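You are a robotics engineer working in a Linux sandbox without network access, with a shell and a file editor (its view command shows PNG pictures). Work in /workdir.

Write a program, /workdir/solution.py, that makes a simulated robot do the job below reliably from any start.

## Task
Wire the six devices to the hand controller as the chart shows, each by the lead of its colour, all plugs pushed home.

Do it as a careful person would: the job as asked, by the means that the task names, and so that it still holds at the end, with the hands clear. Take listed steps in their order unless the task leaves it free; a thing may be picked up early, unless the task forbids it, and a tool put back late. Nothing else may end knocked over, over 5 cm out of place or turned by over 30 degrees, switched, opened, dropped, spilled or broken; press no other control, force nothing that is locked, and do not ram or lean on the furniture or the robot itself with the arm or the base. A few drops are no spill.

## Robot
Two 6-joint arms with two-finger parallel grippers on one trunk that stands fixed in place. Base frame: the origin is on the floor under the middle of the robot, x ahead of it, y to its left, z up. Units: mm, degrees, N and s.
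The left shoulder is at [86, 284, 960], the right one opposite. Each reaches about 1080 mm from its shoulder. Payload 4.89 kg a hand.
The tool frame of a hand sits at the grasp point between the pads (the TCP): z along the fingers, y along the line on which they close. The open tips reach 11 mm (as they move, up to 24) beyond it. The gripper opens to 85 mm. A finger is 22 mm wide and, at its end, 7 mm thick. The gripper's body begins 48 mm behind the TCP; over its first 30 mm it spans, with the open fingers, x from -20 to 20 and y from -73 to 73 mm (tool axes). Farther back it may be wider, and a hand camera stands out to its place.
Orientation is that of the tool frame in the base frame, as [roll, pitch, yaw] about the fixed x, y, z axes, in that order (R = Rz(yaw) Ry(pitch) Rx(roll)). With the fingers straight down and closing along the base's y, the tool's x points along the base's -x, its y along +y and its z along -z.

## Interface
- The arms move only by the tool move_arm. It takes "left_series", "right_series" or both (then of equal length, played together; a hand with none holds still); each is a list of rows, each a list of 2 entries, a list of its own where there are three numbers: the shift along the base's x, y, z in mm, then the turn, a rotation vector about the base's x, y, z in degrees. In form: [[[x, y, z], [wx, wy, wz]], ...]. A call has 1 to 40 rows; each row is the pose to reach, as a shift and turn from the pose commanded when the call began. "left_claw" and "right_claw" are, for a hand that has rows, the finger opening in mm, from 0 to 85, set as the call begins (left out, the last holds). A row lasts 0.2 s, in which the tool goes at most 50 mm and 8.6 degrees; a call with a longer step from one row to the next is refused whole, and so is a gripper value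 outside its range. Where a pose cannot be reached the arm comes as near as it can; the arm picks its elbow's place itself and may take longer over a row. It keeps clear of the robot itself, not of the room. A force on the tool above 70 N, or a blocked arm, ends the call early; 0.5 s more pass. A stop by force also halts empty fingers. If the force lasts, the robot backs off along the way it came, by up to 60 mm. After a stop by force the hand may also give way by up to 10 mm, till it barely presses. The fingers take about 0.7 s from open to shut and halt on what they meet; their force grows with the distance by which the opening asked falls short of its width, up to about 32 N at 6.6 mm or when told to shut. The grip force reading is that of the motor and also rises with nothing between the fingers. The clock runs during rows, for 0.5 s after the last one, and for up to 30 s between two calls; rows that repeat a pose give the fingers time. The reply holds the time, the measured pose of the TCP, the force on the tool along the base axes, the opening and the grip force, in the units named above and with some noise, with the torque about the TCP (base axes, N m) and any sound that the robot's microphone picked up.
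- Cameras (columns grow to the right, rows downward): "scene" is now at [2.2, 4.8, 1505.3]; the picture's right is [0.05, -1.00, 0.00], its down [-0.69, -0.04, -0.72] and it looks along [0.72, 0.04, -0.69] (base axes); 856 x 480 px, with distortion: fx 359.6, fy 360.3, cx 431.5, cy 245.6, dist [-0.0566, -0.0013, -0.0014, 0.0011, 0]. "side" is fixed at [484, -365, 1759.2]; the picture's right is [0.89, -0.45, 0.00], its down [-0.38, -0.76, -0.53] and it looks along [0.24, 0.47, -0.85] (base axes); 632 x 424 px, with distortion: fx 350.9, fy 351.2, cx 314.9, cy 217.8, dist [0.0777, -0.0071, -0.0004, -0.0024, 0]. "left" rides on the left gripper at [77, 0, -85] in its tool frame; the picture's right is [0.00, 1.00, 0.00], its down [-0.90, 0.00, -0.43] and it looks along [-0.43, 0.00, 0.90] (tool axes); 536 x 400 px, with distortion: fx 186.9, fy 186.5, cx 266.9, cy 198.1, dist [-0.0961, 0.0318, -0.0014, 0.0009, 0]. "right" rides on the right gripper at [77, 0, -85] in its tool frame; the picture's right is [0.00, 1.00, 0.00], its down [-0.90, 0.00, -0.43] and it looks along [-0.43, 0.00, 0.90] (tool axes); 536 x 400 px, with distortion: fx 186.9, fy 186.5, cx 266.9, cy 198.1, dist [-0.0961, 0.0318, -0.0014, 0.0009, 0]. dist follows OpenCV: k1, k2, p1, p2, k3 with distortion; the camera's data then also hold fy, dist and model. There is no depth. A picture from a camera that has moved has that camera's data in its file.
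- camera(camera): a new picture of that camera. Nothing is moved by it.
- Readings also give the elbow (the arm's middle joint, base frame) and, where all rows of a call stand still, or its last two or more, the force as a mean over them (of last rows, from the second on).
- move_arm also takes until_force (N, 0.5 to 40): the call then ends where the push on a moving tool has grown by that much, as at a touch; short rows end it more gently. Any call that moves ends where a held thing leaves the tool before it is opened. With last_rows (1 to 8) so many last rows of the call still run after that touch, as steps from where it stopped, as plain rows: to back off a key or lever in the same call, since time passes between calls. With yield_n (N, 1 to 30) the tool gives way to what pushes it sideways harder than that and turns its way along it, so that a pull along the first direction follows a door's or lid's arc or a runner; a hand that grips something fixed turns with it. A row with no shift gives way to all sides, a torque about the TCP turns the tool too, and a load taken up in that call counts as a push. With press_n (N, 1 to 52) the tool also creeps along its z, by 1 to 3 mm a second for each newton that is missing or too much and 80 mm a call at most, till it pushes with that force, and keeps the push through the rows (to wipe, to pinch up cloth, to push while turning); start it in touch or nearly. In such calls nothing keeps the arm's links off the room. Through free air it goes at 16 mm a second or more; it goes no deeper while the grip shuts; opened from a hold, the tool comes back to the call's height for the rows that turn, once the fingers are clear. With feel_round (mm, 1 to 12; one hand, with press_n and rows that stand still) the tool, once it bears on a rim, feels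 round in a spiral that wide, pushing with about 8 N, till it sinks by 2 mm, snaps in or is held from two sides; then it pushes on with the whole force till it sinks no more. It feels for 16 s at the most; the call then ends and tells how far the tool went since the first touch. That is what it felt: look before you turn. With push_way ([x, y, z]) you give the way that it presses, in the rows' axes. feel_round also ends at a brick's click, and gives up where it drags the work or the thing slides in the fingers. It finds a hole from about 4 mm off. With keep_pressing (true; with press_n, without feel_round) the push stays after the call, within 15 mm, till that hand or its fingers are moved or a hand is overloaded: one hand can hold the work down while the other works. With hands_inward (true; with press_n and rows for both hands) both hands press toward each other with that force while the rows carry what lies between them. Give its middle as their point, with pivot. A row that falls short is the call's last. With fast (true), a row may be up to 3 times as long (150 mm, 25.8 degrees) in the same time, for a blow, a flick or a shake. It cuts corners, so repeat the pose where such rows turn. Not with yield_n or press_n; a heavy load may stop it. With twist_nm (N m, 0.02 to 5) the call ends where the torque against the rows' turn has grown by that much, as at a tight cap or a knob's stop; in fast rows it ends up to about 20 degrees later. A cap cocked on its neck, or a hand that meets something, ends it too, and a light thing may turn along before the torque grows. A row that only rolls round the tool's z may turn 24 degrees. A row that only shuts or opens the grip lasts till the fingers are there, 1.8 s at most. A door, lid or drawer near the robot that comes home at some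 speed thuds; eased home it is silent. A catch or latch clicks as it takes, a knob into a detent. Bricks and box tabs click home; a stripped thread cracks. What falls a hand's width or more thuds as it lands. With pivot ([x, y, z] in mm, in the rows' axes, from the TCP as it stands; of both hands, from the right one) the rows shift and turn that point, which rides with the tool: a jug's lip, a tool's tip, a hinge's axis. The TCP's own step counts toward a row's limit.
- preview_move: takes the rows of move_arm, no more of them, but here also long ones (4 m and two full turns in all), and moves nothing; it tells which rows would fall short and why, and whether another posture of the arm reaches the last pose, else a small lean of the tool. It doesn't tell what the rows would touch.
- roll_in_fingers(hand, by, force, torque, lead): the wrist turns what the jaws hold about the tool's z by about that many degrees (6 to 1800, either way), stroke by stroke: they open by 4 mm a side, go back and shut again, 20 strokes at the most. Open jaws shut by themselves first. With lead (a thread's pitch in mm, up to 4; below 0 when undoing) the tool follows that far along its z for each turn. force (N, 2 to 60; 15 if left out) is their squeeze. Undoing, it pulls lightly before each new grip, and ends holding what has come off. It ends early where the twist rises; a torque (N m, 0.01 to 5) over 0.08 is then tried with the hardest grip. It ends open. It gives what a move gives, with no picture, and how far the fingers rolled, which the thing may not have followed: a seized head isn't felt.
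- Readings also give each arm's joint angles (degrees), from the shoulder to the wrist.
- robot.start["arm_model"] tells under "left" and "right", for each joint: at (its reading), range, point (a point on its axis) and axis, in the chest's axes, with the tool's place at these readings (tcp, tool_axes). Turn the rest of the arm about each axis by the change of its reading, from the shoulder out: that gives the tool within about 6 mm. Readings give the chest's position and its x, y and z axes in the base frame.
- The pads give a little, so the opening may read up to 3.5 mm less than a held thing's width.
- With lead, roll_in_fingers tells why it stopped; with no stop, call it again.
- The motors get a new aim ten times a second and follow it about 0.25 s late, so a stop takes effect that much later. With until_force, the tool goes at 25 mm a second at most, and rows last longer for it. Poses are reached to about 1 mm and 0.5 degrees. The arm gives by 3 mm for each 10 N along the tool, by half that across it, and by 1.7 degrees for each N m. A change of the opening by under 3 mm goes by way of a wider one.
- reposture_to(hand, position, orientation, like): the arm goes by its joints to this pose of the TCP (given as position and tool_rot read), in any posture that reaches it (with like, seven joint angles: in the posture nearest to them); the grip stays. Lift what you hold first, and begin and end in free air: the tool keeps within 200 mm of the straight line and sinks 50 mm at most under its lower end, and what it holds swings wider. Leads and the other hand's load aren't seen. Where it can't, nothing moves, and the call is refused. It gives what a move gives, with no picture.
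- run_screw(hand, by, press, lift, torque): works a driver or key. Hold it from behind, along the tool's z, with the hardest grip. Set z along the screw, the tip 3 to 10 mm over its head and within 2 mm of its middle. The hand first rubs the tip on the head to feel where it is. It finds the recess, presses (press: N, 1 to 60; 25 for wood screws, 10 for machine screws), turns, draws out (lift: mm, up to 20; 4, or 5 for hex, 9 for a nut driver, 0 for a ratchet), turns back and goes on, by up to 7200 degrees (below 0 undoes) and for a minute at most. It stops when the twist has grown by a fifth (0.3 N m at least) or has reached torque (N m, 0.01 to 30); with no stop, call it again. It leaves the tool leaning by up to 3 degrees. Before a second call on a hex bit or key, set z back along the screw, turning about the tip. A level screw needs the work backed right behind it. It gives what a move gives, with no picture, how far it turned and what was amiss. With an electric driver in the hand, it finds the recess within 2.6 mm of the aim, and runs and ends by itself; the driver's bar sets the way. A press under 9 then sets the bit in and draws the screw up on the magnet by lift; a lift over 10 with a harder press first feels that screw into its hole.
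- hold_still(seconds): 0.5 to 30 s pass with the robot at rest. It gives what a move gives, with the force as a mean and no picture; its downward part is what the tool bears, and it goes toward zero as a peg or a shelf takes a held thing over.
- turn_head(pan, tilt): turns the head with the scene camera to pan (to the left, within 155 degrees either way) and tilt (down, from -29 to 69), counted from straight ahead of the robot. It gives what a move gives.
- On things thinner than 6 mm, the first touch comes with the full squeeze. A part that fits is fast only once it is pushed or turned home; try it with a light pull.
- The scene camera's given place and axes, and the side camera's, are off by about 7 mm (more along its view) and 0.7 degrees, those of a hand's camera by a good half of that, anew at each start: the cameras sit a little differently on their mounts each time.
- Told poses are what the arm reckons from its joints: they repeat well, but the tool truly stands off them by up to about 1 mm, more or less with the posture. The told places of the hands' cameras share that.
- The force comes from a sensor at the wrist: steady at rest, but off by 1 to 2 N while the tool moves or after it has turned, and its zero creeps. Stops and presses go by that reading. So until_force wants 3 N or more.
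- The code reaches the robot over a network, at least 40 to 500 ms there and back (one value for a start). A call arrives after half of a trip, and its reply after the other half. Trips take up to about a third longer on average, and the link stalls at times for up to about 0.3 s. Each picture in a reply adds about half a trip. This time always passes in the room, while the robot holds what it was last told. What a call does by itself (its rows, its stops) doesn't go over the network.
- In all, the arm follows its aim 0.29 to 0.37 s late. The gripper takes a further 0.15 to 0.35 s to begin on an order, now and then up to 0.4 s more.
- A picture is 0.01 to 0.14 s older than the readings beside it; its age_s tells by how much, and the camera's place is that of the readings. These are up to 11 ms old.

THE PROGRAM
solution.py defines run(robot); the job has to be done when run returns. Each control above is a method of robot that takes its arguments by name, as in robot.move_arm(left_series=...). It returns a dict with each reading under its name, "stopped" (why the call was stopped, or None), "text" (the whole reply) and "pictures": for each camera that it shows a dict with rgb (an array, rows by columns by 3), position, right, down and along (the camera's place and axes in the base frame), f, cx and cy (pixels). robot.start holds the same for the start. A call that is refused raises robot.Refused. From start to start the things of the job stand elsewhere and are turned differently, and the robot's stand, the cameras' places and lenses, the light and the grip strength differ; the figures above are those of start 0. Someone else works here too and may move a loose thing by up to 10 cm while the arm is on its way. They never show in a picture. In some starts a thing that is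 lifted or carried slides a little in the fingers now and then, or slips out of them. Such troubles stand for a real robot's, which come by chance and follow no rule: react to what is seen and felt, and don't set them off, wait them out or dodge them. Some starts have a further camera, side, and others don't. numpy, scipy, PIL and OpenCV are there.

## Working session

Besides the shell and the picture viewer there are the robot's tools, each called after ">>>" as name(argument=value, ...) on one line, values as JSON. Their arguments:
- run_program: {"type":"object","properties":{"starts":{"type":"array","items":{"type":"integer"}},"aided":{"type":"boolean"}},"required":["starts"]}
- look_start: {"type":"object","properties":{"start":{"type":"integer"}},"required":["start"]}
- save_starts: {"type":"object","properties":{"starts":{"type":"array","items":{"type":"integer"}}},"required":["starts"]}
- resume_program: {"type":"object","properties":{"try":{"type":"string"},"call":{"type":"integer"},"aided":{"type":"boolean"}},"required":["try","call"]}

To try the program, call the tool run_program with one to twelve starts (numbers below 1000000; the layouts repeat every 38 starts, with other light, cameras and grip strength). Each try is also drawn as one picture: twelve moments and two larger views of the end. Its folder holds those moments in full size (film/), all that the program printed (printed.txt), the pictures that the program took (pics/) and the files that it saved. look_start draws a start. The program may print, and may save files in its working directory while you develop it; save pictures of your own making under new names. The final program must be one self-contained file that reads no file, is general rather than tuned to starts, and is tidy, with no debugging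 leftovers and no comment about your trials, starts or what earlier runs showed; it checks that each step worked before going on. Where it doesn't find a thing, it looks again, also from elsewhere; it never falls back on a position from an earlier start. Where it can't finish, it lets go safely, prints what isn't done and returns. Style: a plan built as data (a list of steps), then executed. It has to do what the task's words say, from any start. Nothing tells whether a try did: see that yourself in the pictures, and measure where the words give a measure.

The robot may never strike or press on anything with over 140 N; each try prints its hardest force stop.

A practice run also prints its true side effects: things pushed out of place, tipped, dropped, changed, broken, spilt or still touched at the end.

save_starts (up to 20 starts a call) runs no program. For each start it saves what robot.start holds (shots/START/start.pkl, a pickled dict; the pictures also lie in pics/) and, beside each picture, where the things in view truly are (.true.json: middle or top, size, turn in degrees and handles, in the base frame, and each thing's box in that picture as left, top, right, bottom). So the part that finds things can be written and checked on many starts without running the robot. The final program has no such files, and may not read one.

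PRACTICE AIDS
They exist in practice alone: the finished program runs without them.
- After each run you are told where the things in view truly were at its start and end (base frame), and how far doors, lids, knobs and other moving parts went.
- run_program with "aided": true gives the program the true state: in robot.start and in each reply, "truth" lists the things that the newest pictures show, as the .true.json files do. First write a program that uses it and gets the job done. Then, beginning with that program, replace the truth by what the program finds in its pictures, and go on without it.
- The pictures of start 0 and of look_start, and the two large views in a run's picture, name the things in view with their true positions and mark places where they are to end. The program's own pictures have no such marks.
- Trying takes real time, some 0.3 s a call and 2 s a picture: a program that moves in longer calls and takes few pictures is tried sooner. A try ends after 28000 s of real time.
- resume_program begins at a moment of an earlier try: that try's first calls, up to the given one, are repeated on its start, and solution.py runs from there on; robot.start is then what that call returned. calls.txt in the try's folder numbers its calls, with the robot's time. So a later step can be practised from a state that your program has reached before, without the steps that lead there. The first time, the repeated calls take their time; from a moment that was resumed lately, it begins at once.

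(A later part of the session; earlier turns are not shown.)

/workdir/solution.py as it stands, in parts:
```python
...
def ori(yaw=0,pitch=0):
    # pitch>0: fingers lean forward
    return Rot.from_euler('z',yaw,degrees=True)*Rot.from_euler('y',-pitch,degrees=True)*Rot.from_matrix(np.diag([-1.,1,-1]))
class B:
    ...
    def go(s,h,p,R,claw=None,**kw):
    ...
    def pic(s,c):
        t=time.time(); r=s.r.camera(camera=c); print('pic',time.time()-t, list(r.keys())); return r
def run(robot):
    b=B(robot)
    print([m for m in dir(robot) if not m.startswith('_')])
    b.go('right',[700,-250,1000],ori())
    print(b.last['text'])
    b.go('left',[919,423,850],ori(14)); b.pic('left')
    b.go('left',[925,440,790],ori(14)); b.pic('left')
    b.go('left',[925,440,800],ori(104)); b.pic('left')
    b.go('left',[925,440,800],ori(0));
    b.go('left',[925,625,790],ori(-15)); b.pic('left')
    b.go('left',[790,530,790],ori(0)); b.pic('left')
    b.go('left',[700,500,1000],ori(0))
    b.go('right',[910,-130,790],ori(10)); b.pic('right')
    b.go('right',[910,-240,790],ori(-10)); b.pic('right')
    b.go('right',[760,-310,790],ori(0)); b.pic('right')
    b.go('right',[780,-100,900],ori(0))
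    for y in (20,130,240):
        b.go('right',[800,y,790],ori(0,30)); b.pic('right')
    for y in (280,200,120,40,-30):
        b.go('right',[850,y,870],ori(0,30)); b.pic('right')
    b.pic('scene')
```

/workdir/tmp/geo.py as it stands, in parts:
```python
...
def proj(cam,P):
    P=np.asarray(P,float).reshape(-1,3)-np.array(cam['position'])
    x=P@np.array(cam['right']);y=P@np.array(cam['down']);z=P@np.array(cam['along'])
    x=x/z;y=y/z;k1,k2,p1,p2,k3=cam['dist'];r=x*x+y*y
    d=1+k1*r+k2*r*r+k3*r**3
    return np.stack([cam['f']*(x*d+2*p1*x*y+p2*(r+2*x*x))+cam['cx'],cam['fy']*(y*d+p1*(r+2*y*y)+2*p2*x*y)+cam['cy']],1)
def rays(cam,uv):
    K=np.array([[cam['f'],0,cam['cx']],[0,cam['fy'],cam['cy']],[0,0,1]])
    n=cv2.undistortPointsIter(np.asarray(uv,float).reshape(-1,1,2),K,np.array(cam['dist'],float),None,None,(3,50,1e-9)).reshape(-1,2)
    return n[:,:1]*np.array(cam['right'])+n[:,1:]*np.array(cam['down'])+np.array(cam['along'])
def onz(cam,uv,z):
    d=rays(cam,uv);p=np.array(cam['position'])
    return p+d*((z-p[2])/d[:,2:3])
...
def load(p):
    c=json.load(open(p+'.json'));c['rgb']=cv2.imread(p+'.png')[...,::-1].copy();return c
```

View /workdir/tmp/a.png

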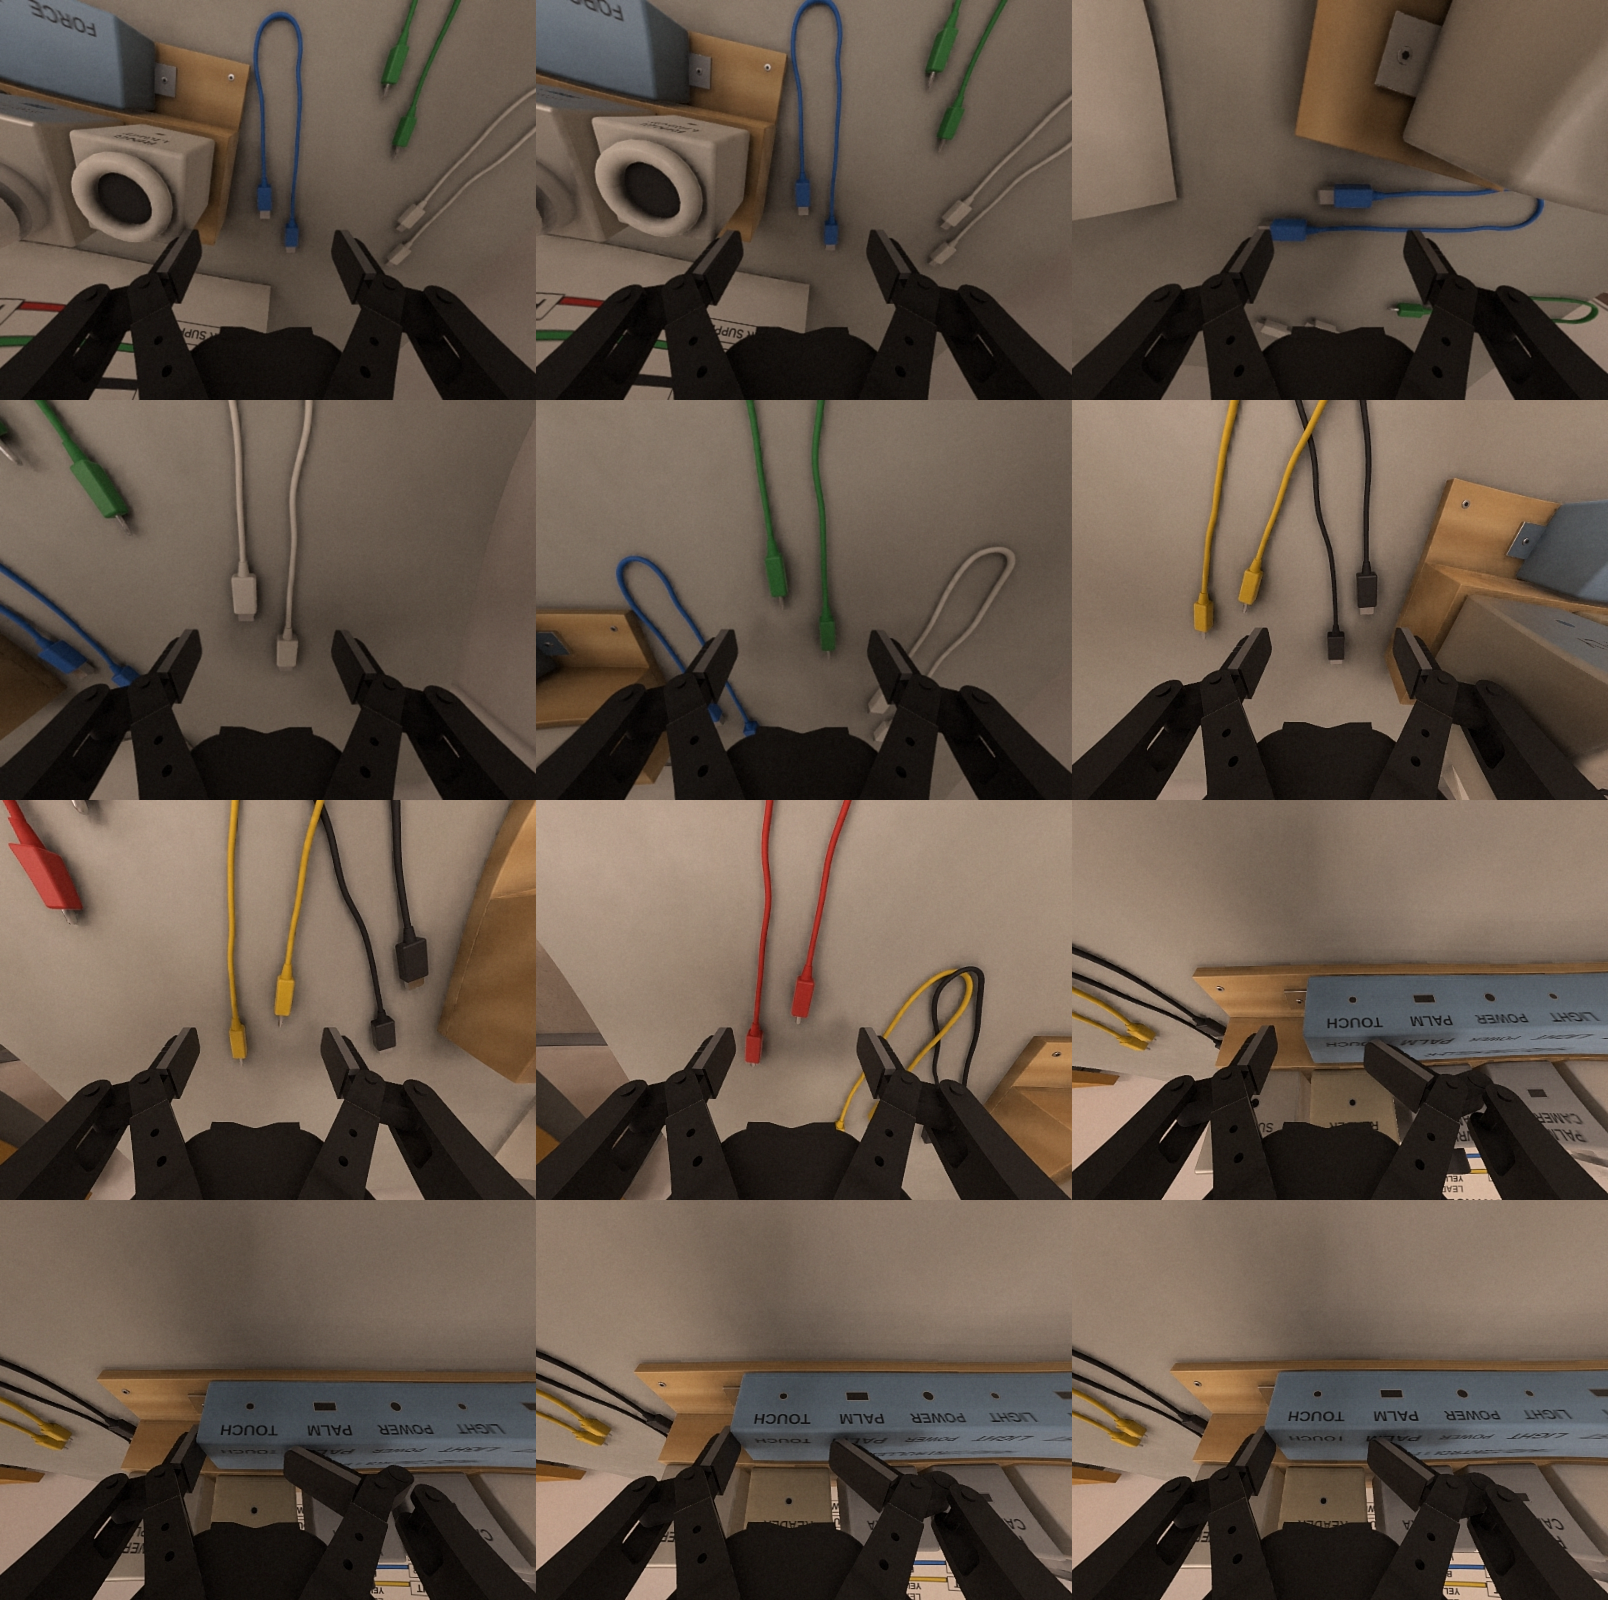

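```bash
cd /workdir; python3 - <<'E'
s=open('solution.py').read()
s=s[:s.index('def run(')]
open('tmp/explore_head.py','w').write(s)
s+='''
def run(robot):
    b=B(robot)
    b.go('left',[600,600,1050],ori())
    b.go('right',[700,-50,950],ori(),claw=85)
    for p,R in [([740,0,900],ori(0,20)),([740,0,830],ori(0,30)),([750,80,800],ori(0,25)),([750,160,800],ori(0,25)),([750,240,800],ori(0,25)),
        ([780,320,860],ori(0,35)),([780,240,860],ori(0,35)),([780,160,860],ori(0,35)),([780,80,860],ori(0,35)),([780,0,860],ori(0,35)),([780,-60,860],ori(0,35)),
        ([780,-60,960],ori(0,10)),([850,50,1000],ori(0,0)),([850,200,1000],ori(0,0)),([700,100,950],ori(0,40)),([700,0,900],ori(-60,30))]:
        b.go('right',p,R); b.pic('right')
    b.go('right',[700,100,900],ori(0,0),claw=14); b.pic('right')
    b.go('left',[700,350,870],ori(-90,35),claw=85); b.pic('left')
    b.go('right',[700,100,900],ori(0,0),claw=0); b.pic('right');b.pic('left')
    b.go('right',[700,100,900],ori(0,0),claw=40); b.pic('right');b.pic('left'); b.pic('scene'); b.pic('side')
'''
open('solution.py','w').write(s)
E
cat > tmp/mont.py <<'E'
import cv2,glob,numpy as np,sys
def mont(f,out='tmp/a.png',cols=3,scale=1,crop=None):
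    ims=[]
    for x in f:
        im=cv2.imread(x)
        if crop: im=im[crop[1]:crop[3],crop[0]:crop[2]]
        else: im=cv2.resize(im,(536,400)) if im.shape[:2]!=(400,536) else im
        im=cv2.resize(im,None,fx=scale,fy=scale,interpolation=cv2.INTER_CUBIC if scale>1 else cv2.INTER_AREA)
        cv2.putText(im,x.split('/')[-1][:-4],(5,15),0,.5,(0,255,255),1); ims.append(im)
    n=len(ims); ims+=[ims[0]*0]*cols
    cv2.imwrite(out,np.vstack([np.hstack(ims[i:i+cols]) for i in range(0,n,cols)]))
if __name__=='__main__':
    f=sorted(glob.glob(sys.argv[1]+'/pics/*.png')); f=[x for x in f if '/000' not in x]
    a,b=int(sys.argv[2]),int(sys.argv[3])
    mont(f[a:b],cols=int(sys.argv[4]) if len(sys.argv)>4 else 3,scale=float(sys.argv[5]) if len(sys.argv)>5 else 1)
E
```

```text
(no output)
```

>>> run_program(starts=[0])

```text
start 0: the program ran to its end; ended at 46 s after 46 calls; force stops 0; side effects: none; picture: runs/004_start0/film.png
truly, at the start (base frame, mm): yellow lead middle [804.0, -214.0, 743.0]; yellow plug middle [898.0, -218.0, 746.0], turned -105.0 degrees; yellow plug middle [935.0, -263.0, 746.0], turned -98.0 degrees; blue lead middle [829.0, 420.0, 743.0]; blue plug middle [919.0, 423.0, 747.0], turned -76.0 degrees; blue plug middle [964.0, 469.0, 747.0], turned -76.0 degrees; white lead middle [823.0, 657.0, 742.0]; white plug middle [901.0, 615.0, 745.0], turned -105.0 degrees; white plug middle [963.0, 634.0, 745.0], turned -105.0 degrees; black lead middle [807.0, -159.0, 743.0]; black plug middle [883.0, -120.0, 745.0], turned -76.0 degrees; black plug middle [948.0, -135.0, 745.0], turned -80.0 degrees; green lead middle [670.0, 521.0, 742.0]; green plug middle [760.0, 511.0, 746.0], turned -84.0 degrees; green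 plug middle [811.0, 550.0, 746.0], turned -84.0 degrees; red lead middle [656.0, -311.0, 742.0]
truly, at the end (base frame, mm): yellow lead middle [804.0, -214.0, 743.0]; yellow plug middle [898.0, -218.0, 746.0], turned -105.0 degrees; yellow plug middle [935.0, -263.0, 746.0], turned -98.0 degrees; blue lead middle [829.0, 420.0, 743.0]; blue plug middle [919.0, 423.0, 747.0], turned -76.0 degrees; blue plug middle [964.0, 469.0, 747.0], turned -76.0 degrees; white lead middle [823.0, 657.0, 742.0]; white plug middle [901.0, 615.0, 745.0], turned -105.0 degrees; white plug middle [963.0, 634.0, 745.0], turned -105.0 degrees; black lead middle [807.0, -159.0, 743.0]; black plug middle [883.0, -120.0, 745.0], turned -76.0 degrees; black plug middle [948.0, -135.0, 745.0], turned -80.0 degrees; green lead middle [670.0, 521.0, 742.0]; green plug middle [760.0, 511.0, 746.0], turned -84.0 degrees; green plug middle [811.0, 550.0, 746.0], turned -84.0 degrees; red lead middle [656.0, -311.0, 742.0]
240, 800] 3 [749.2, 240.6, 799.6] None [] 0.8234479427337646 12.8
pic 0.711259126663208 ['stopped', 'text', 'taken', 'pictures']
right [780, 320, 860] 3 [767.8, 288.0, 836.2] None [] 0.9421906471252441 14.8
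pic 0.6508114337921143 ['stopped', 'text', 'taken', 'pictures']
right [780, 240, 860] 2 [780.0, 239.6, 860.9] None [] 0.8378667831420898 16.6
pic 0.8794491291046143 ['stopped', 'text', 'taken', 'pictures']
right [780, 160, 860] 2 [780.1, 160.4, 859.8] None [] 0.7653307914733887 18.2
pic 0.6698684692382812 ['stopped', 'text', 'taken', 'pictures']
right [780, 80, 860] 3 [780.0, 80.5, 860.2] None [] 0.6259973049163818 19.9
pic 0.5927681922912598 ['stopped', 'text', 'taken', 'pictures']
right [780, 0, 860] 3 [780.6, -0.7, 860.3] None [] 0.7489402294158936 21.7
pic 0.929969310760498 ['stopped', 'text', 'taken', 'pictures']
right [780, -60, 860] 2 [779.3, -59.5, 859.5] None [] 0.7672710418701172 23.3
pic 0.6586949825286865 ['stopped', 'text', 'taken', 'pictures']
right [780, -60, 960] 4 [780.4, -59.8, 959.5] None [] 1.1076500415802002 25.3
pic 0.7285037040710449 ['stopped', 'text', 'taken', 'pictures']
right [850, 50, 1000] 4 [832.4, 22.5, 990.2] None [] 1.1256515979766846 27.4
pic 0.976470947265625 ['stopped', 'text', 'taken', 'pictures']
right [850, 200, 1000] 5 [832.2, 25.7, 990.4] None [] 0.5767509937286377 28.8
pic 0.6747689247131348 ['stopped', 'text', 'taken', 'pictures']
right [700, 100, 950] 5 [699.1, 99.4, 949.6] None [] 1.2873468399047852 31.2
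pic 0.7243845462799072 ['stopped', 'text', 'taken', 'pictures']
right [700, 0, 900] 8 [700.4, -0.1, 900.8] None [] 1.2401633262634277 34.0
pic 1.3629662990570068 ['stopped', 'text', 'taken', 'pictures']
right [700, 100, 900] 9 [700.2, 100.2, 900.2] None [] 1.7485442161560059 36.9
pic 0.7700467109680176 ['stopped', 'text', 'taken', 'pictures']
left [700, 350, 870] 12 [700.0, 350.4, 870.1] None [] 2.308905839920044 40.6
pic 1.1380834579467773 ['stopped', 'text', 'taken', 'pictures']
right [700, 100, 900] 1 [699.9, 100.8, 899.7] None [] 0.9750821590423584 42.6
pic 0.7436785697937012 ['stopped', 'text', 'taken', 'pictures']
pic 0.7211802005767822 ['stopped', 'text', 'taken', 'pictures']
right [700, 100, 900] 1 [700.1, 99.8, 899.6] None [] 0.9863464832305908 44.9
pic 0.7075278759002686 ['stopped', 'text', 'taken', 'pictures']
pic 0.598346471786499 ['stopped', 'text', 'taken', 'pictures']
pic 1.0806999206542969 ['stopped', 'text', 'taken', 'pictures']
pic 0.8071138858795166 ['stopped', 'text', 'taken', 'pictures']
```

```bash
cd /workdir; python3 tmp/mont.py runs/004_start0 0 12; cp tmp/a.png tmp/b.png;  python3 tmp/mont.py runs/004_start0 12 24
```

```text
(no output)
```

View /workdir/tmp/b.png

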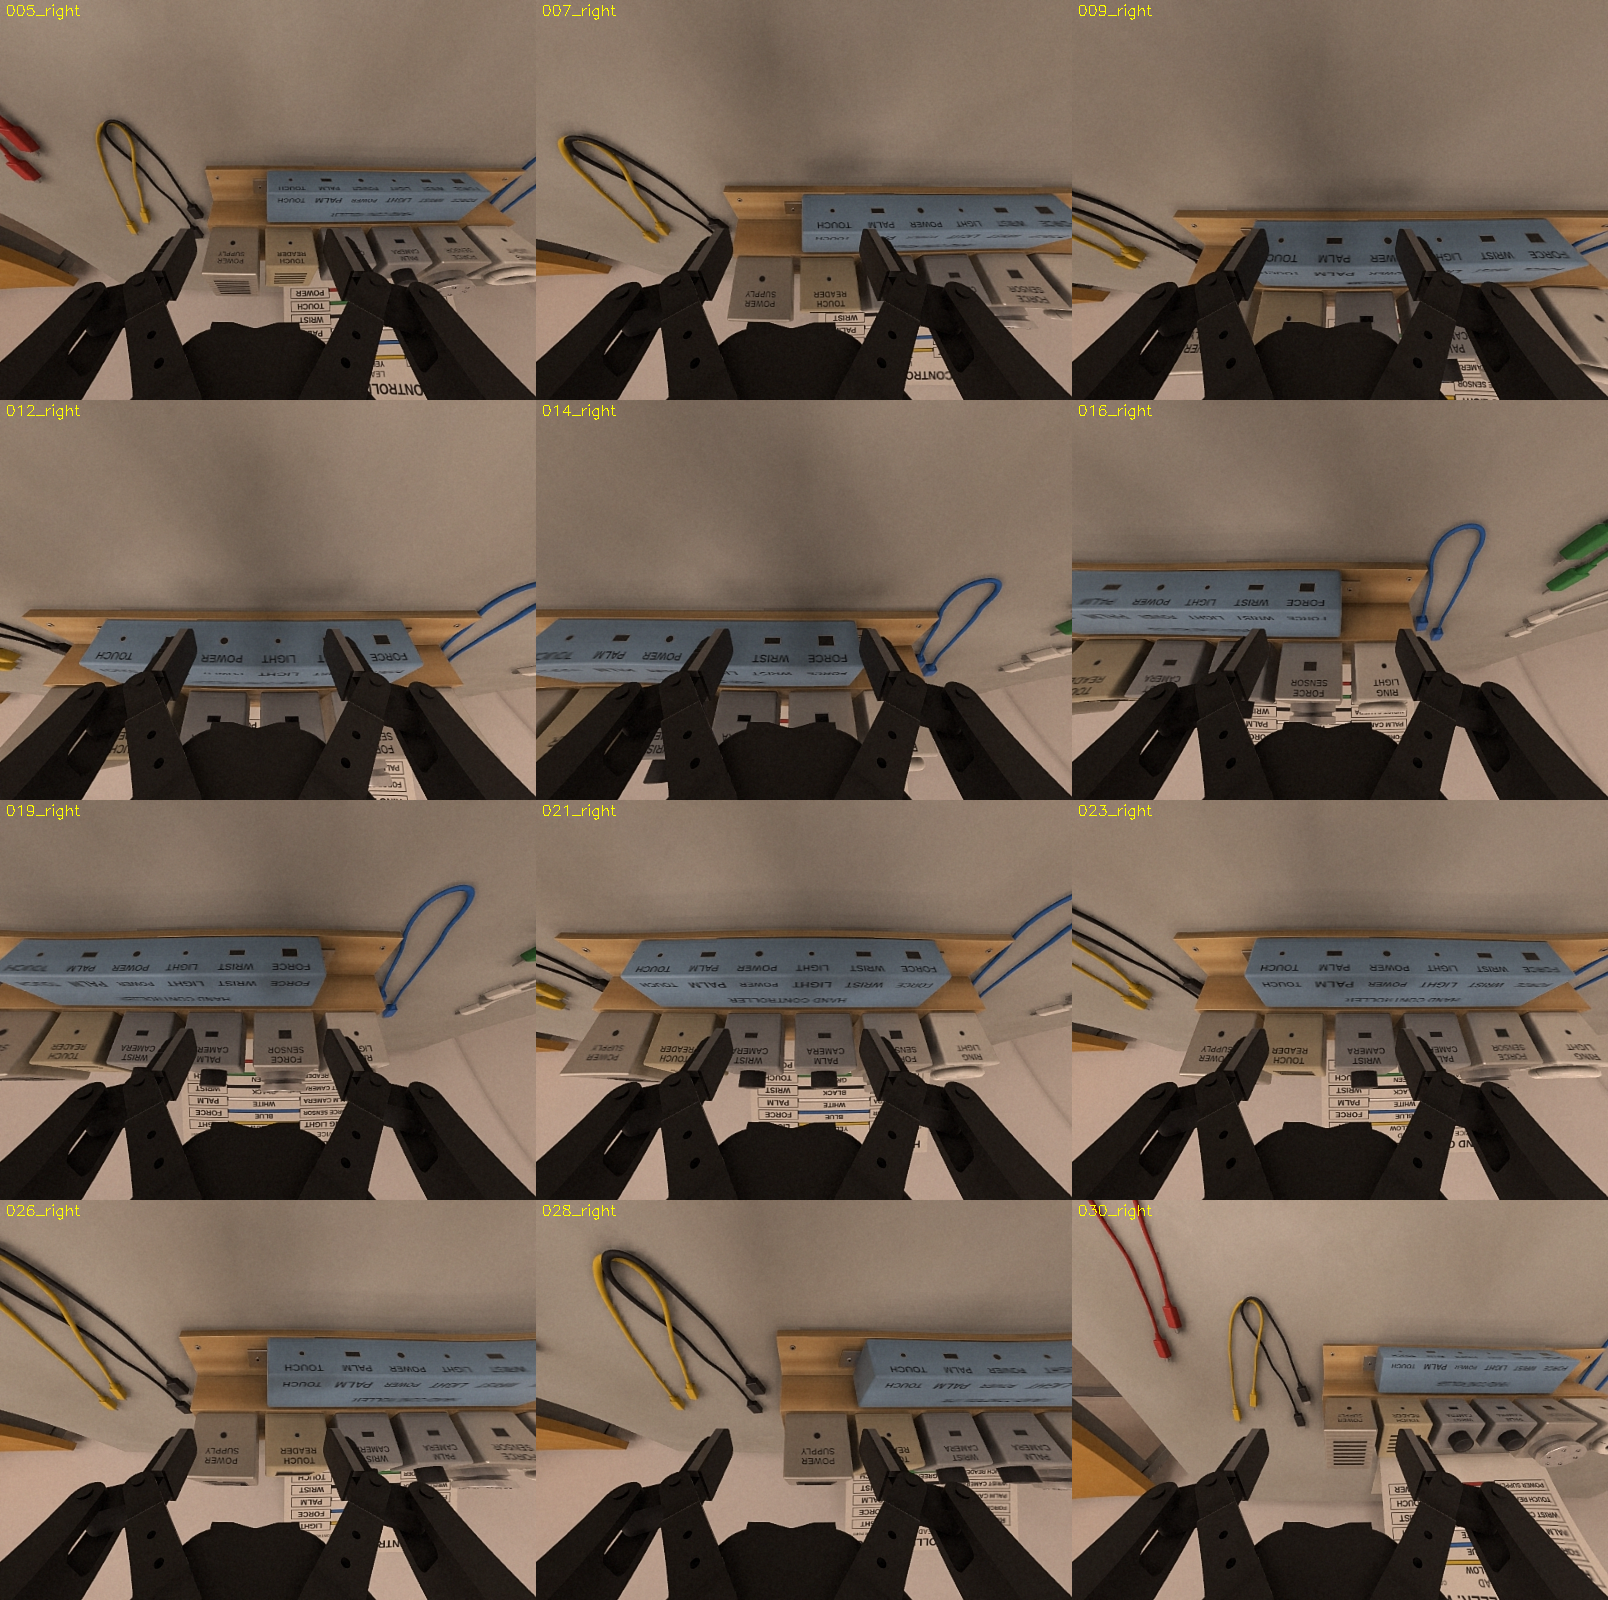

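View /workdir/tmp/a.png

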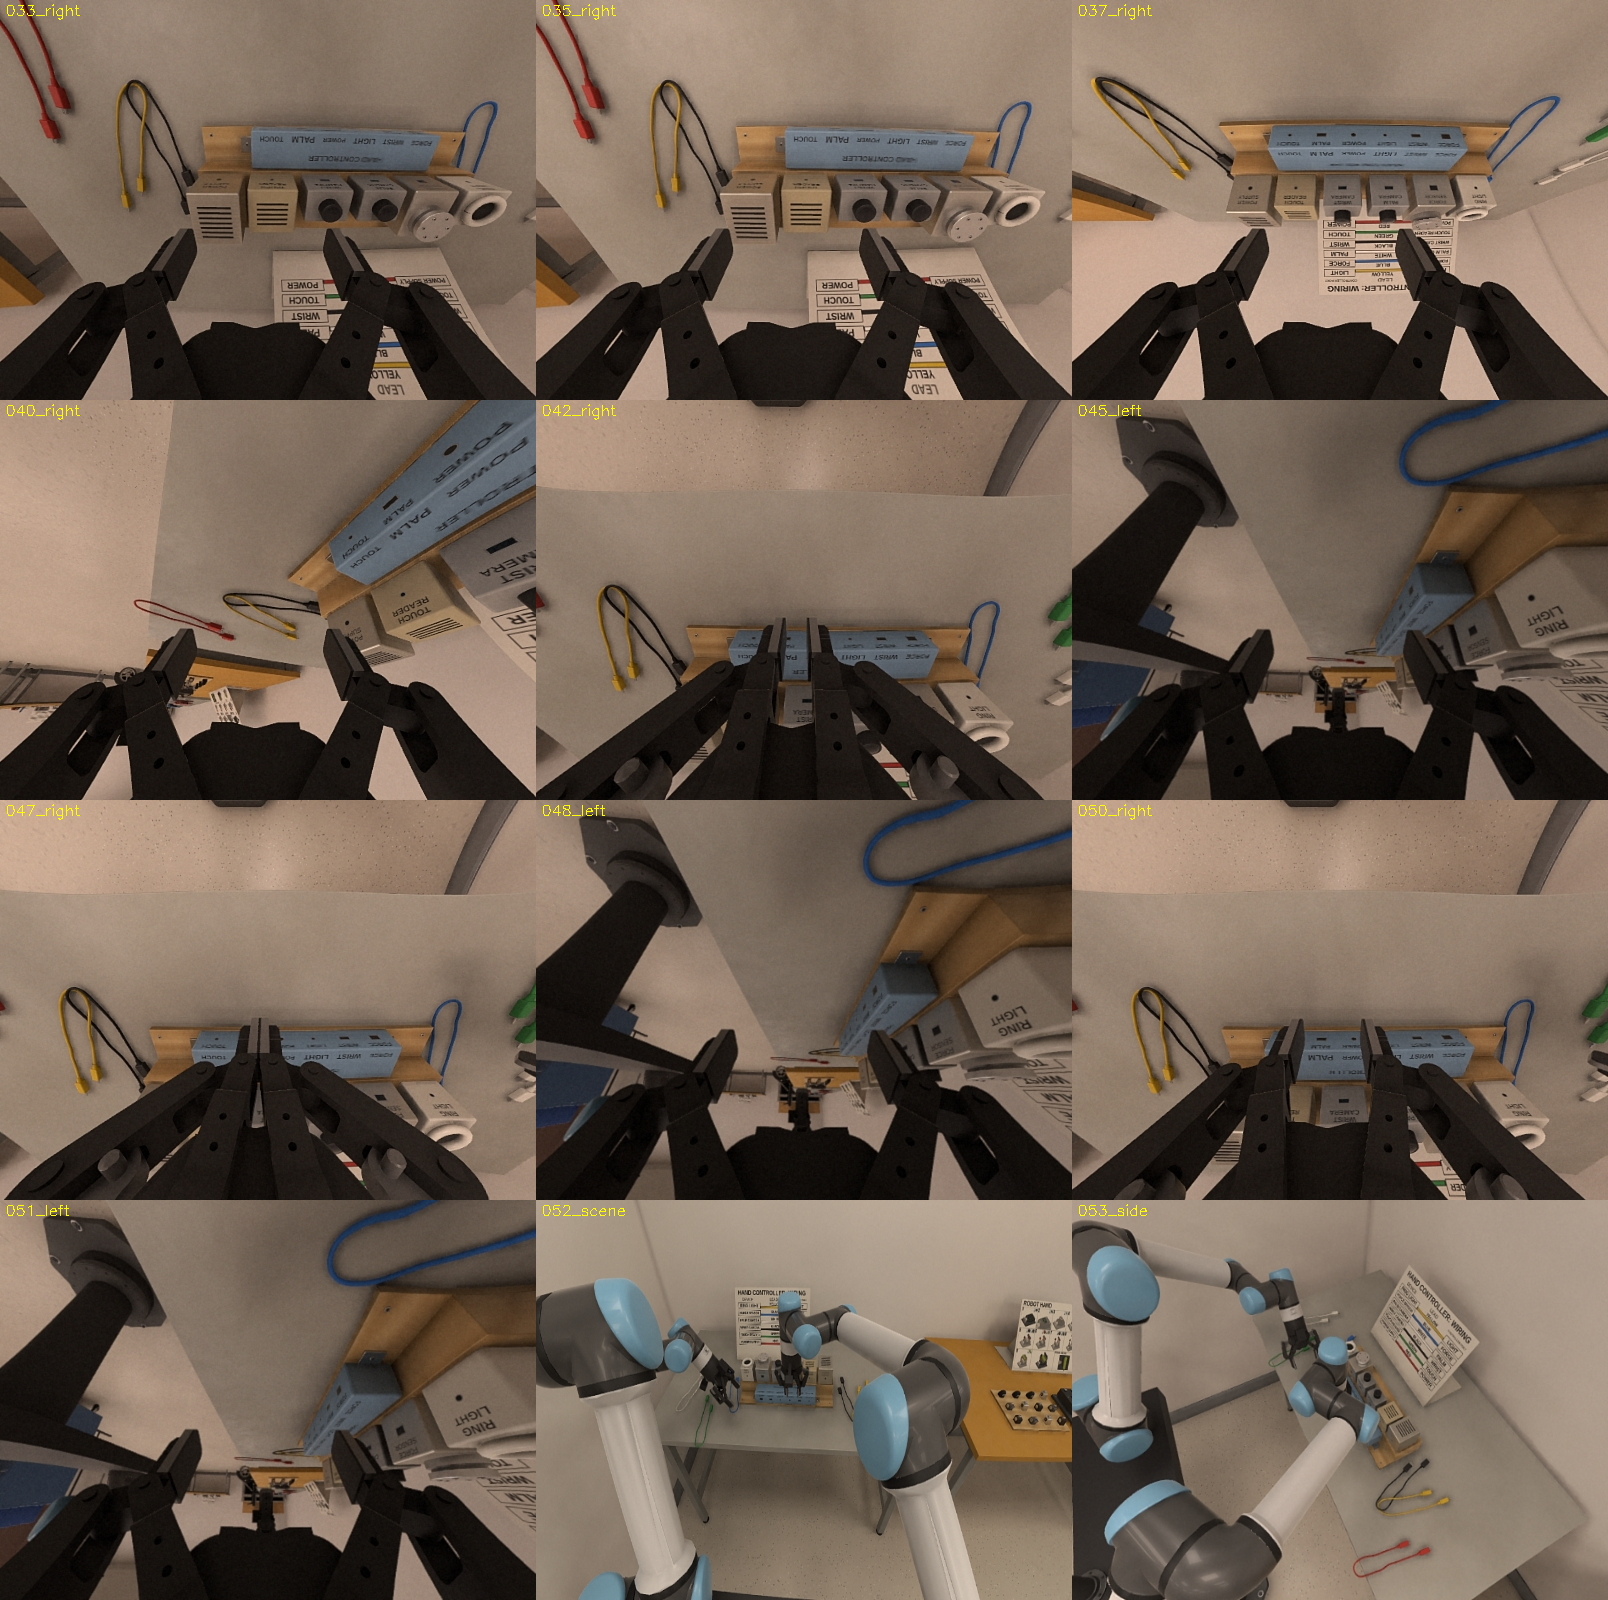

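```bash
cd /workdir; cat > tmp/ba.py <<'E'
import sys; sys.path.insert(0,'tmp')
from geo import *
from scipy.optimize import least_squares
from scipy.spatial.transform import Rotation as Rot
D='runs/004_start0/pics/'
def tri(cs,uvs):
    A=np.zeros((3,3));b=np.zeros(3)
    for c,uv in zip(cs,uvs):
        d=rays(c,[uv])[0];d/=np.linalg.norm(d);M=np.eye(3)-np.outer(d,d);A+=M;b+=M@np.array(c['position'])
    return np.linalg.solve(A,b)
c21,c23,c37=[load(D+f'{k:03d}_right') for k in (21,23,37)]
lo21=[(661,953),(709,954),(759,953),(812,954),(863,954),(912,955)]
lo23=[(1282,953),(1334,953),(1387,953),(1437,954),(1485,955),(1530,956)]
up21=[(615,1033),(682,1033),(750,1035),(825,1035),(897,1034),(963,1036)]
up23=[(1221,1033),(1291,1033),(1365,1035),(1436,1035),(1502,1032),(1565,1035)]
P=np.array([tri([c21,c23],[(a[0]-536,a[1]-800),(b[0]-1072,b[1]-800)]) for a,b in zip(lo21+up21,lo23+up23)])
print(P.round(1))
cams=[load(D+f'{k:03d}_right') for k in (5,7,9,12,14,16,19,21,23,26,28,37)]
def blob(c,uv,rad=9):
    g=c['rgb'].astype(float).mean(2);u,v=np.round(uv).astype(int)
    if u<30 or u>505 or v<20 or v>380: return None
    w=g[v-rad:v+rad+1,u-14:u+15]; bg=np.percentile(w,70)
    if np.percentile(w,50)<45: return None
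    m=(w<(bg+w.min())/2).astype(np.uint8)
    n,l,st,ce=cv2.connectedComponentsWithStats(m)
    if n<2: return None
    k=1+np.argmin(np.linalg.norm(ce[1:]-[14,rad],axis=1))
    x,y,ww,hh,a=st[k]
    if x==0 or y==0 or x+ww==w.shape[1] or y+hh==w.shape[0] or np.linalg.norm(ce[k]-[14,rad])>5: return None
    mm=cv2.dilate((l==k).astype(np.uint8),np.ones((3,3)))
    wt=np.clip((bg-w)/(bg-w.min())/.8,0,1)*mm
    Y,X=np.mgrid[:w.shape[0],:w.shape[1]]
    return np.array([(X*wt).sum()/wt.sum()+u-14,(Y*wt).sum()/wt.sum()+v-rad])
def fix(c,q):
    A=np.array([c['right'],c['down'],c['along']]).T
    B=A@Rot.from_rotvec(q[3:6],degrees=True).as_matrix()
    return dict(c,position=np.array(c['position'])+A@q[:3],right=B[:,0],down=B[:,1],along=B[:,2])
q=np.zeros(6)
for it in range(3):
    obs=[]
    for i,c in enumerate(cams):
        for j,uv in enumerate(proj(fix(c,q),P)):
            b=blob(c,uv)
            if b is not None: obs.append((i,j,b))
    def res(x):
        Q=x[6:].reshape(-1,3)
        pr=[proj(fix(c,x),Q) for c in cams]
        return np.concatenate([pr[i][j]-b for i,j,b in obs]+[x[:3]/4*.3,x[3:6]/.4*.3])
    r=least_squares(res,np.r_[q,P.ravel()],loss='soft_l1',f_scale=.3);q=r.x[:6];P=r.x[6:].reshape(-1,3)
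    print(len(obs),np.median(np.abs(r.fun)),q.round(2))
print(P.round(2))
e=P[5]-P[0];yaw=np.arctan2(-e[0],e[1]);print(np.degrees(yaw))
R=Rot.from_euler('z',yaw).as_matrix();o=P[:6].mean(0)*[1,1,0]
print(o);print(((P-o)@R).round(2))
pickle.dump((q,o,R,P),open('tmp/ba0.pkl','wb'))
E
python3 tmp/ba.py
```

```text
[[790.5  28.7 769.5]
 [791.5  75.  770.1]
 [789.9 121.6 771.4]
 [792.1 168.3 770.3]
 [790.5 213.4 771.6]
 [792.1 259.8 770.5]
 [851.2 -45.  825.5]
 [855.5  29.  822.6]
 [851.6 105.9 825.4]
 [857.6 183.4 823.8]
 [859.5 262.4 822.1]
 [872.6 350.4 822. ]]
102 0.08112238498151214 [ 1.    0.64 -0.81 -0.44  0.62 -0.05]
108 0.08412839422122431 [ 1.13  0.37 -0.82 -0.44  0.62 -0.05]
108 0.08412917443483536 [ 1.13  0.37 -0.82 -0.44  0.62 -0.05]
[[790.49  31.92 773.13]
 [790.4   77.96 773.24]
 [790.27 124.04 773.31]
 [790.31 170.05 773.3 ]
 [790.26 216.09 773.33]
 [790.05 262.02 773.58]
 [854.47 -43.15 826.41]
 [854.29  32.97 826.44]
 [854.08 108.99 826.52]
 [854.03 185.05 826.56]
 [853.81 260.98 826.75]
 [853.55 336.82 826.81]]
0.10816922970687196
[790.29728073 147.01322349   0.        ]
[[-3.0000e-02 -1.1510e+02  7.7313e+02]
 [-3.0000e-02 -6.9060e+01  7.7324e+02]
 [-7.0000e-02 -2.2970e+01  7.7331e+02]
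 [ 6.0000e-02  2.3030e+01  7.7330e+02]
 [ 9.0000e-02  6.9080e+01  7.7333e+02]
 [-3.0000e-02  1.1501e+02  7.7358e+02]
 [ 6.3820e+01 -1.9028e+02  8.2641e+02]
 [ 6.3780e+01 -1.1416e+02  8.2644e+02]
 [ 6.3710e+01 -3.8140e+01  8.2652e+02]
 [ 6.3800e+01  3.7920e+01  8.2656e+02]
 [ 6.3720e+01  1.1385e+02  8.2675e+02]
 [ 6.3610e+01  1.8968e+02  8.2681e+02]]
```

```bash
cd /workdir; cat > tmp/rect.py <<'E'
import sys; sys.path.insert(0,'tmp')
from geo import *
from scipy.spatial.transform import Rotation as Rot
D='runs/004_start0/pics/'
q,o,R,P=pickle.load(open('tmp/ba0.pkl','rb'))
def fix(c,q):
    A=np.array([c['right'],c['down'],c['along']]).T
    B=A@Rot.from_rotvec(q[3:6],degrees=True).as_matrix()
    return dict(c,position=np.array(c['position'])+A@q[:3],right=B[:,0],down=B[:,1],along=B[:,2])
def face(c,x,y0,y1,z0,z1,s):
    Z,Y=np.meshgrid(np.arange(z1,z0,-s),np.arange(y1,y0,-s),indexing='ij')
    Q=np.stack([Y*0+x,Y,Z],-1)@R.T+o
    uv=proj(c,Q).reshape(*Y.shape,2).astype(np.float32)
    return cv2.remap(c['rgb'],uv[...,0],uv[...,1],cv2.INTER_CUBIC)[...,::-1]
L=lambda k:fix(load(D+f'{k:03d}_right'),q)
rows=[face(L(12),0,-160,160,740,810,.2),face(L(21),63.8,-160,160,795,900,.2),np.hstack([face(L(16),63.8,80,240,795,900,.2),face(L(26),63.8,-240,-80,795,900,.2)])]
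cv2.imwrite('tmp/a.png',np.clip(np.vstack(rows)*1.5,0,255))
def tri(cs,uvs):
    A=np.zeros((3,3));b=np.zeros(3)
    for c,uv in zip(cs,uvs):
        d=rays(c,[uv])[0];d/=np.linalg.norm(d);M=np.eye(3)-np.outer(d,d);A+=M;b+=M@np.array(c['position'])
    return (np.linalg.solve(A,b)-o)@R
print('board front right top',tri([L(33),L(26)],[(202,127),(181,133)]))
print('board front left top',tri([L(33),L(19)],[(465,132),(403,139)]))
print('ctrl top back right',tri([L(33),L(26)],[(251,168),(267,207)]))
print('ctrl top front right',tri([L(33),L(26)],[(251,131),(267,174)]))
print('power top front right',tri([L(33),L(26)],[(190,195),(188,284)]))
for n,c,uv,z in [('pw back',33,(190,243),905),('chart',33,(275,252),740),('chart',33,(465,248),740),('board back',33,(340,228),790)]: print(n,(onz(L(c),[uv],z)-o)@R)
im=cv2.imread(D+'033_right.png');cv2.imwrite('tmp/b.png',cv2.resize(im[100:300,150:536],None,fx=4,fy=4,interpolation=cv2.INTER_CUBIC))
E
python3 tmp/rect.py
```

```text
board front right top [   3.0135816  -230.59648686  743.10648296]
board front left top [  1.76082896 229.03215035 751.68703496]
ctrl top back right [  57.2141871  -145.25625556  797.56306849]
ctrl top front right [   2.45836052 -144.8063886   794.3852154 ]
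power top front right [  64.24608734 -216.99034848  874.52382854]
pw back [[ 113.95446594 -213.9681401   905.        ]]
chart [[290.26472457 -98.71012393 740.        ]]
chart [[289.53038085 401.13665512 740.        ]]
board back [[179.49207101  21.2186772  790.        ]][ WARN:0@1.186] global loadsave.cpp:1063 imwrite_ Unsupported depth image for selected encoder is fallbacked to CV_8U.
```

View /workdir/tmp/a.png

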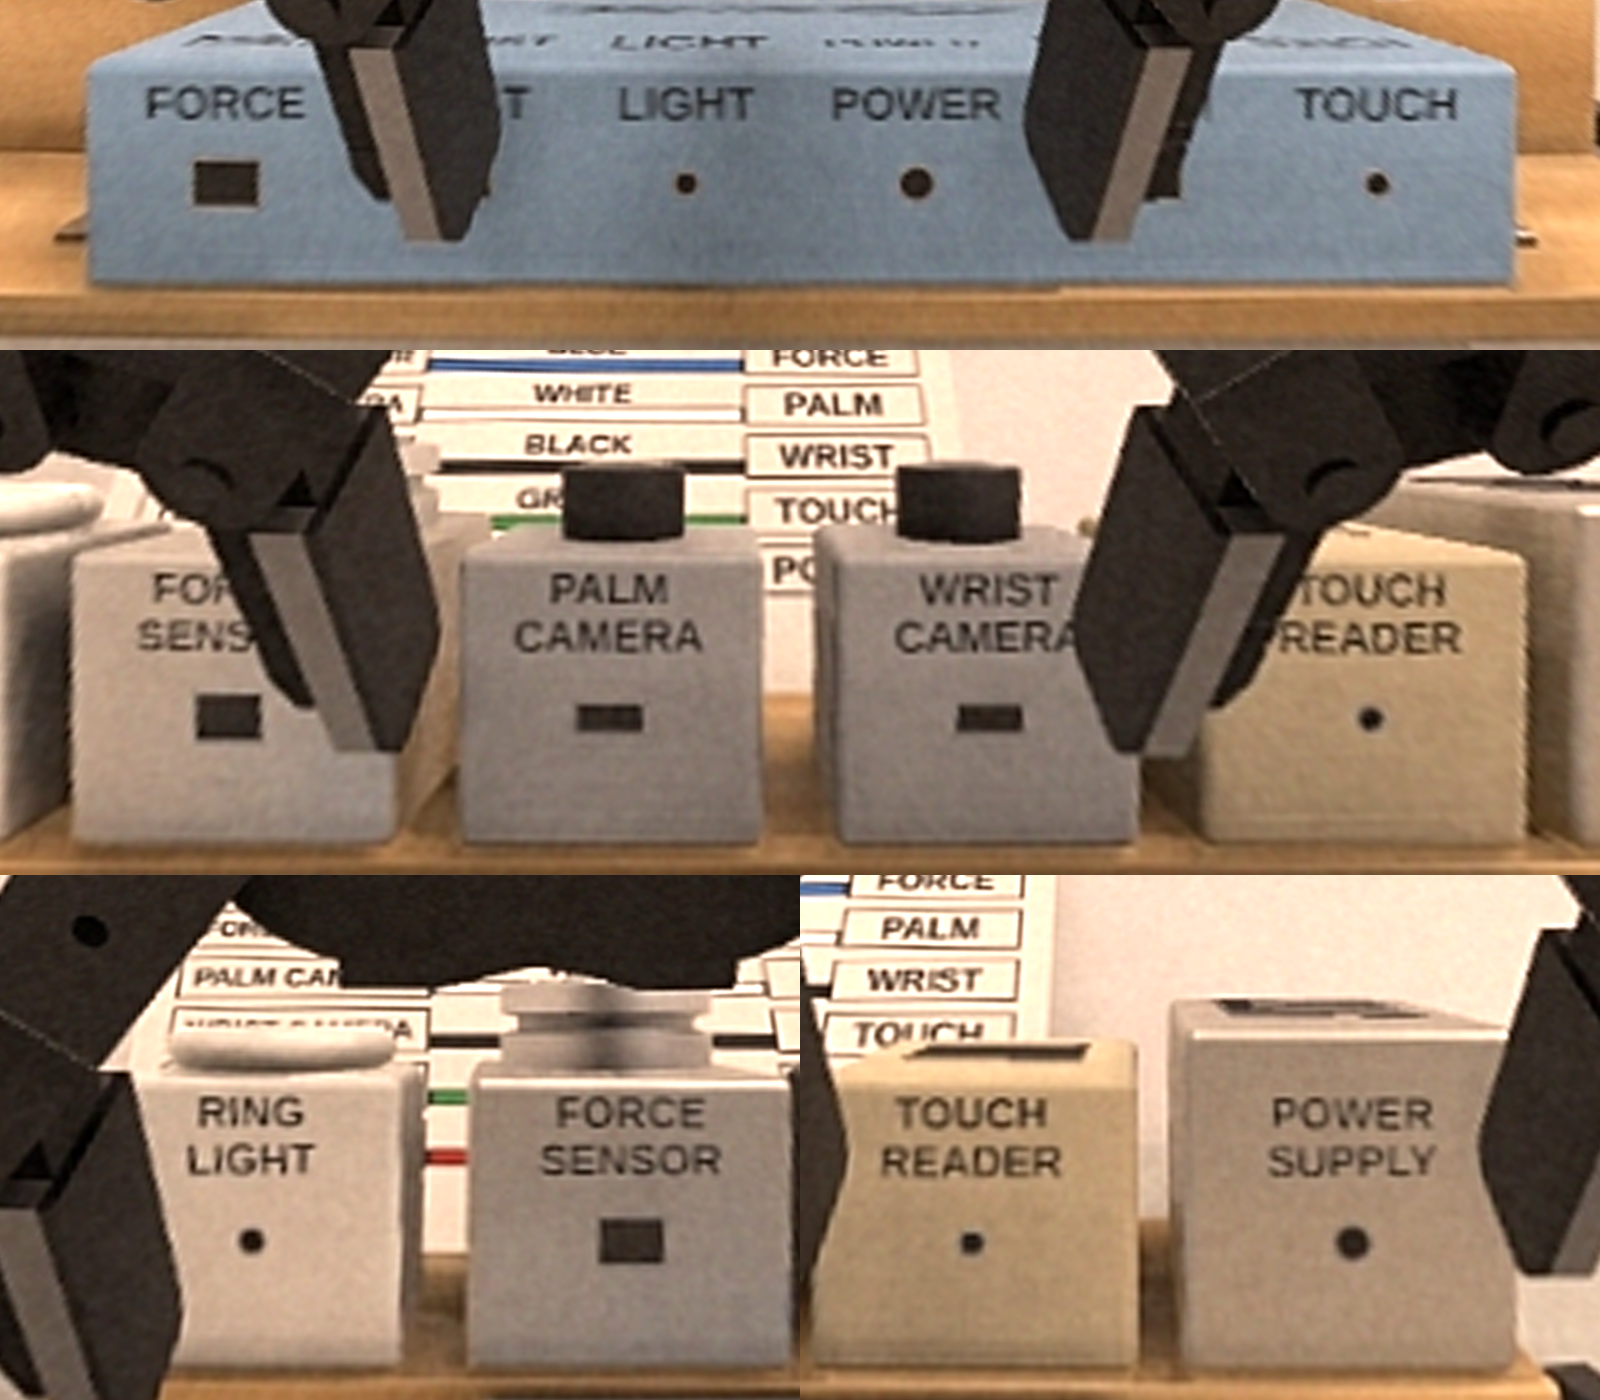

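```bash
cd /workdir; cat > tmp/pl.py <<'E'
import sys; sys.path.insert(0,'tmp')
from geo import *
D='runs/003_start0/pics/'
def view(k,c,yaw,z):
    cam=load(D+k); a=np.radians(yaw); u=np.array([np.cos(a),np.sin(a),0]); v=np.array([-np.sin(a),np.cos(a),0])
    V,U=np.meshgrid(np.arange(18,-18,-.1),np.arange(-45,45,.1),indexing='ij')
    Q=np.array([*c,z])+U[...,None]*u+V[...,None]*v
    uv=proj(cam,Q).reshape(*U.shape,2).astype(np.float32)
    im=np.clip(cv2.remap(cam['rgb'],uv[...,0],uv[...,1],cv2.INTER_CUBIC)[...,::-1]*1.5,0,255).astype(np.uint8)
    for x in range(0,900,50): cv2.line(im,(x,0),(x,20 if x!=450 else 50),(0,0,0))
    return im
a=[view('008_left',(919,423),14,754),view('012_left',(901,615),-15,751),view('021_right',(898,-218),-15,752),view('021_right',(883,-120),14,751),view('014_left',(760,511),6,752),view('023_right',(745,-275),-5,753)]
cv2.imwrite('tmp/a.png',np.vstack([np.hstack(a[i:i+2]) for i in (0,2,4)]))
E
python3 tmp/pl.py
```

```text
(no output)
```

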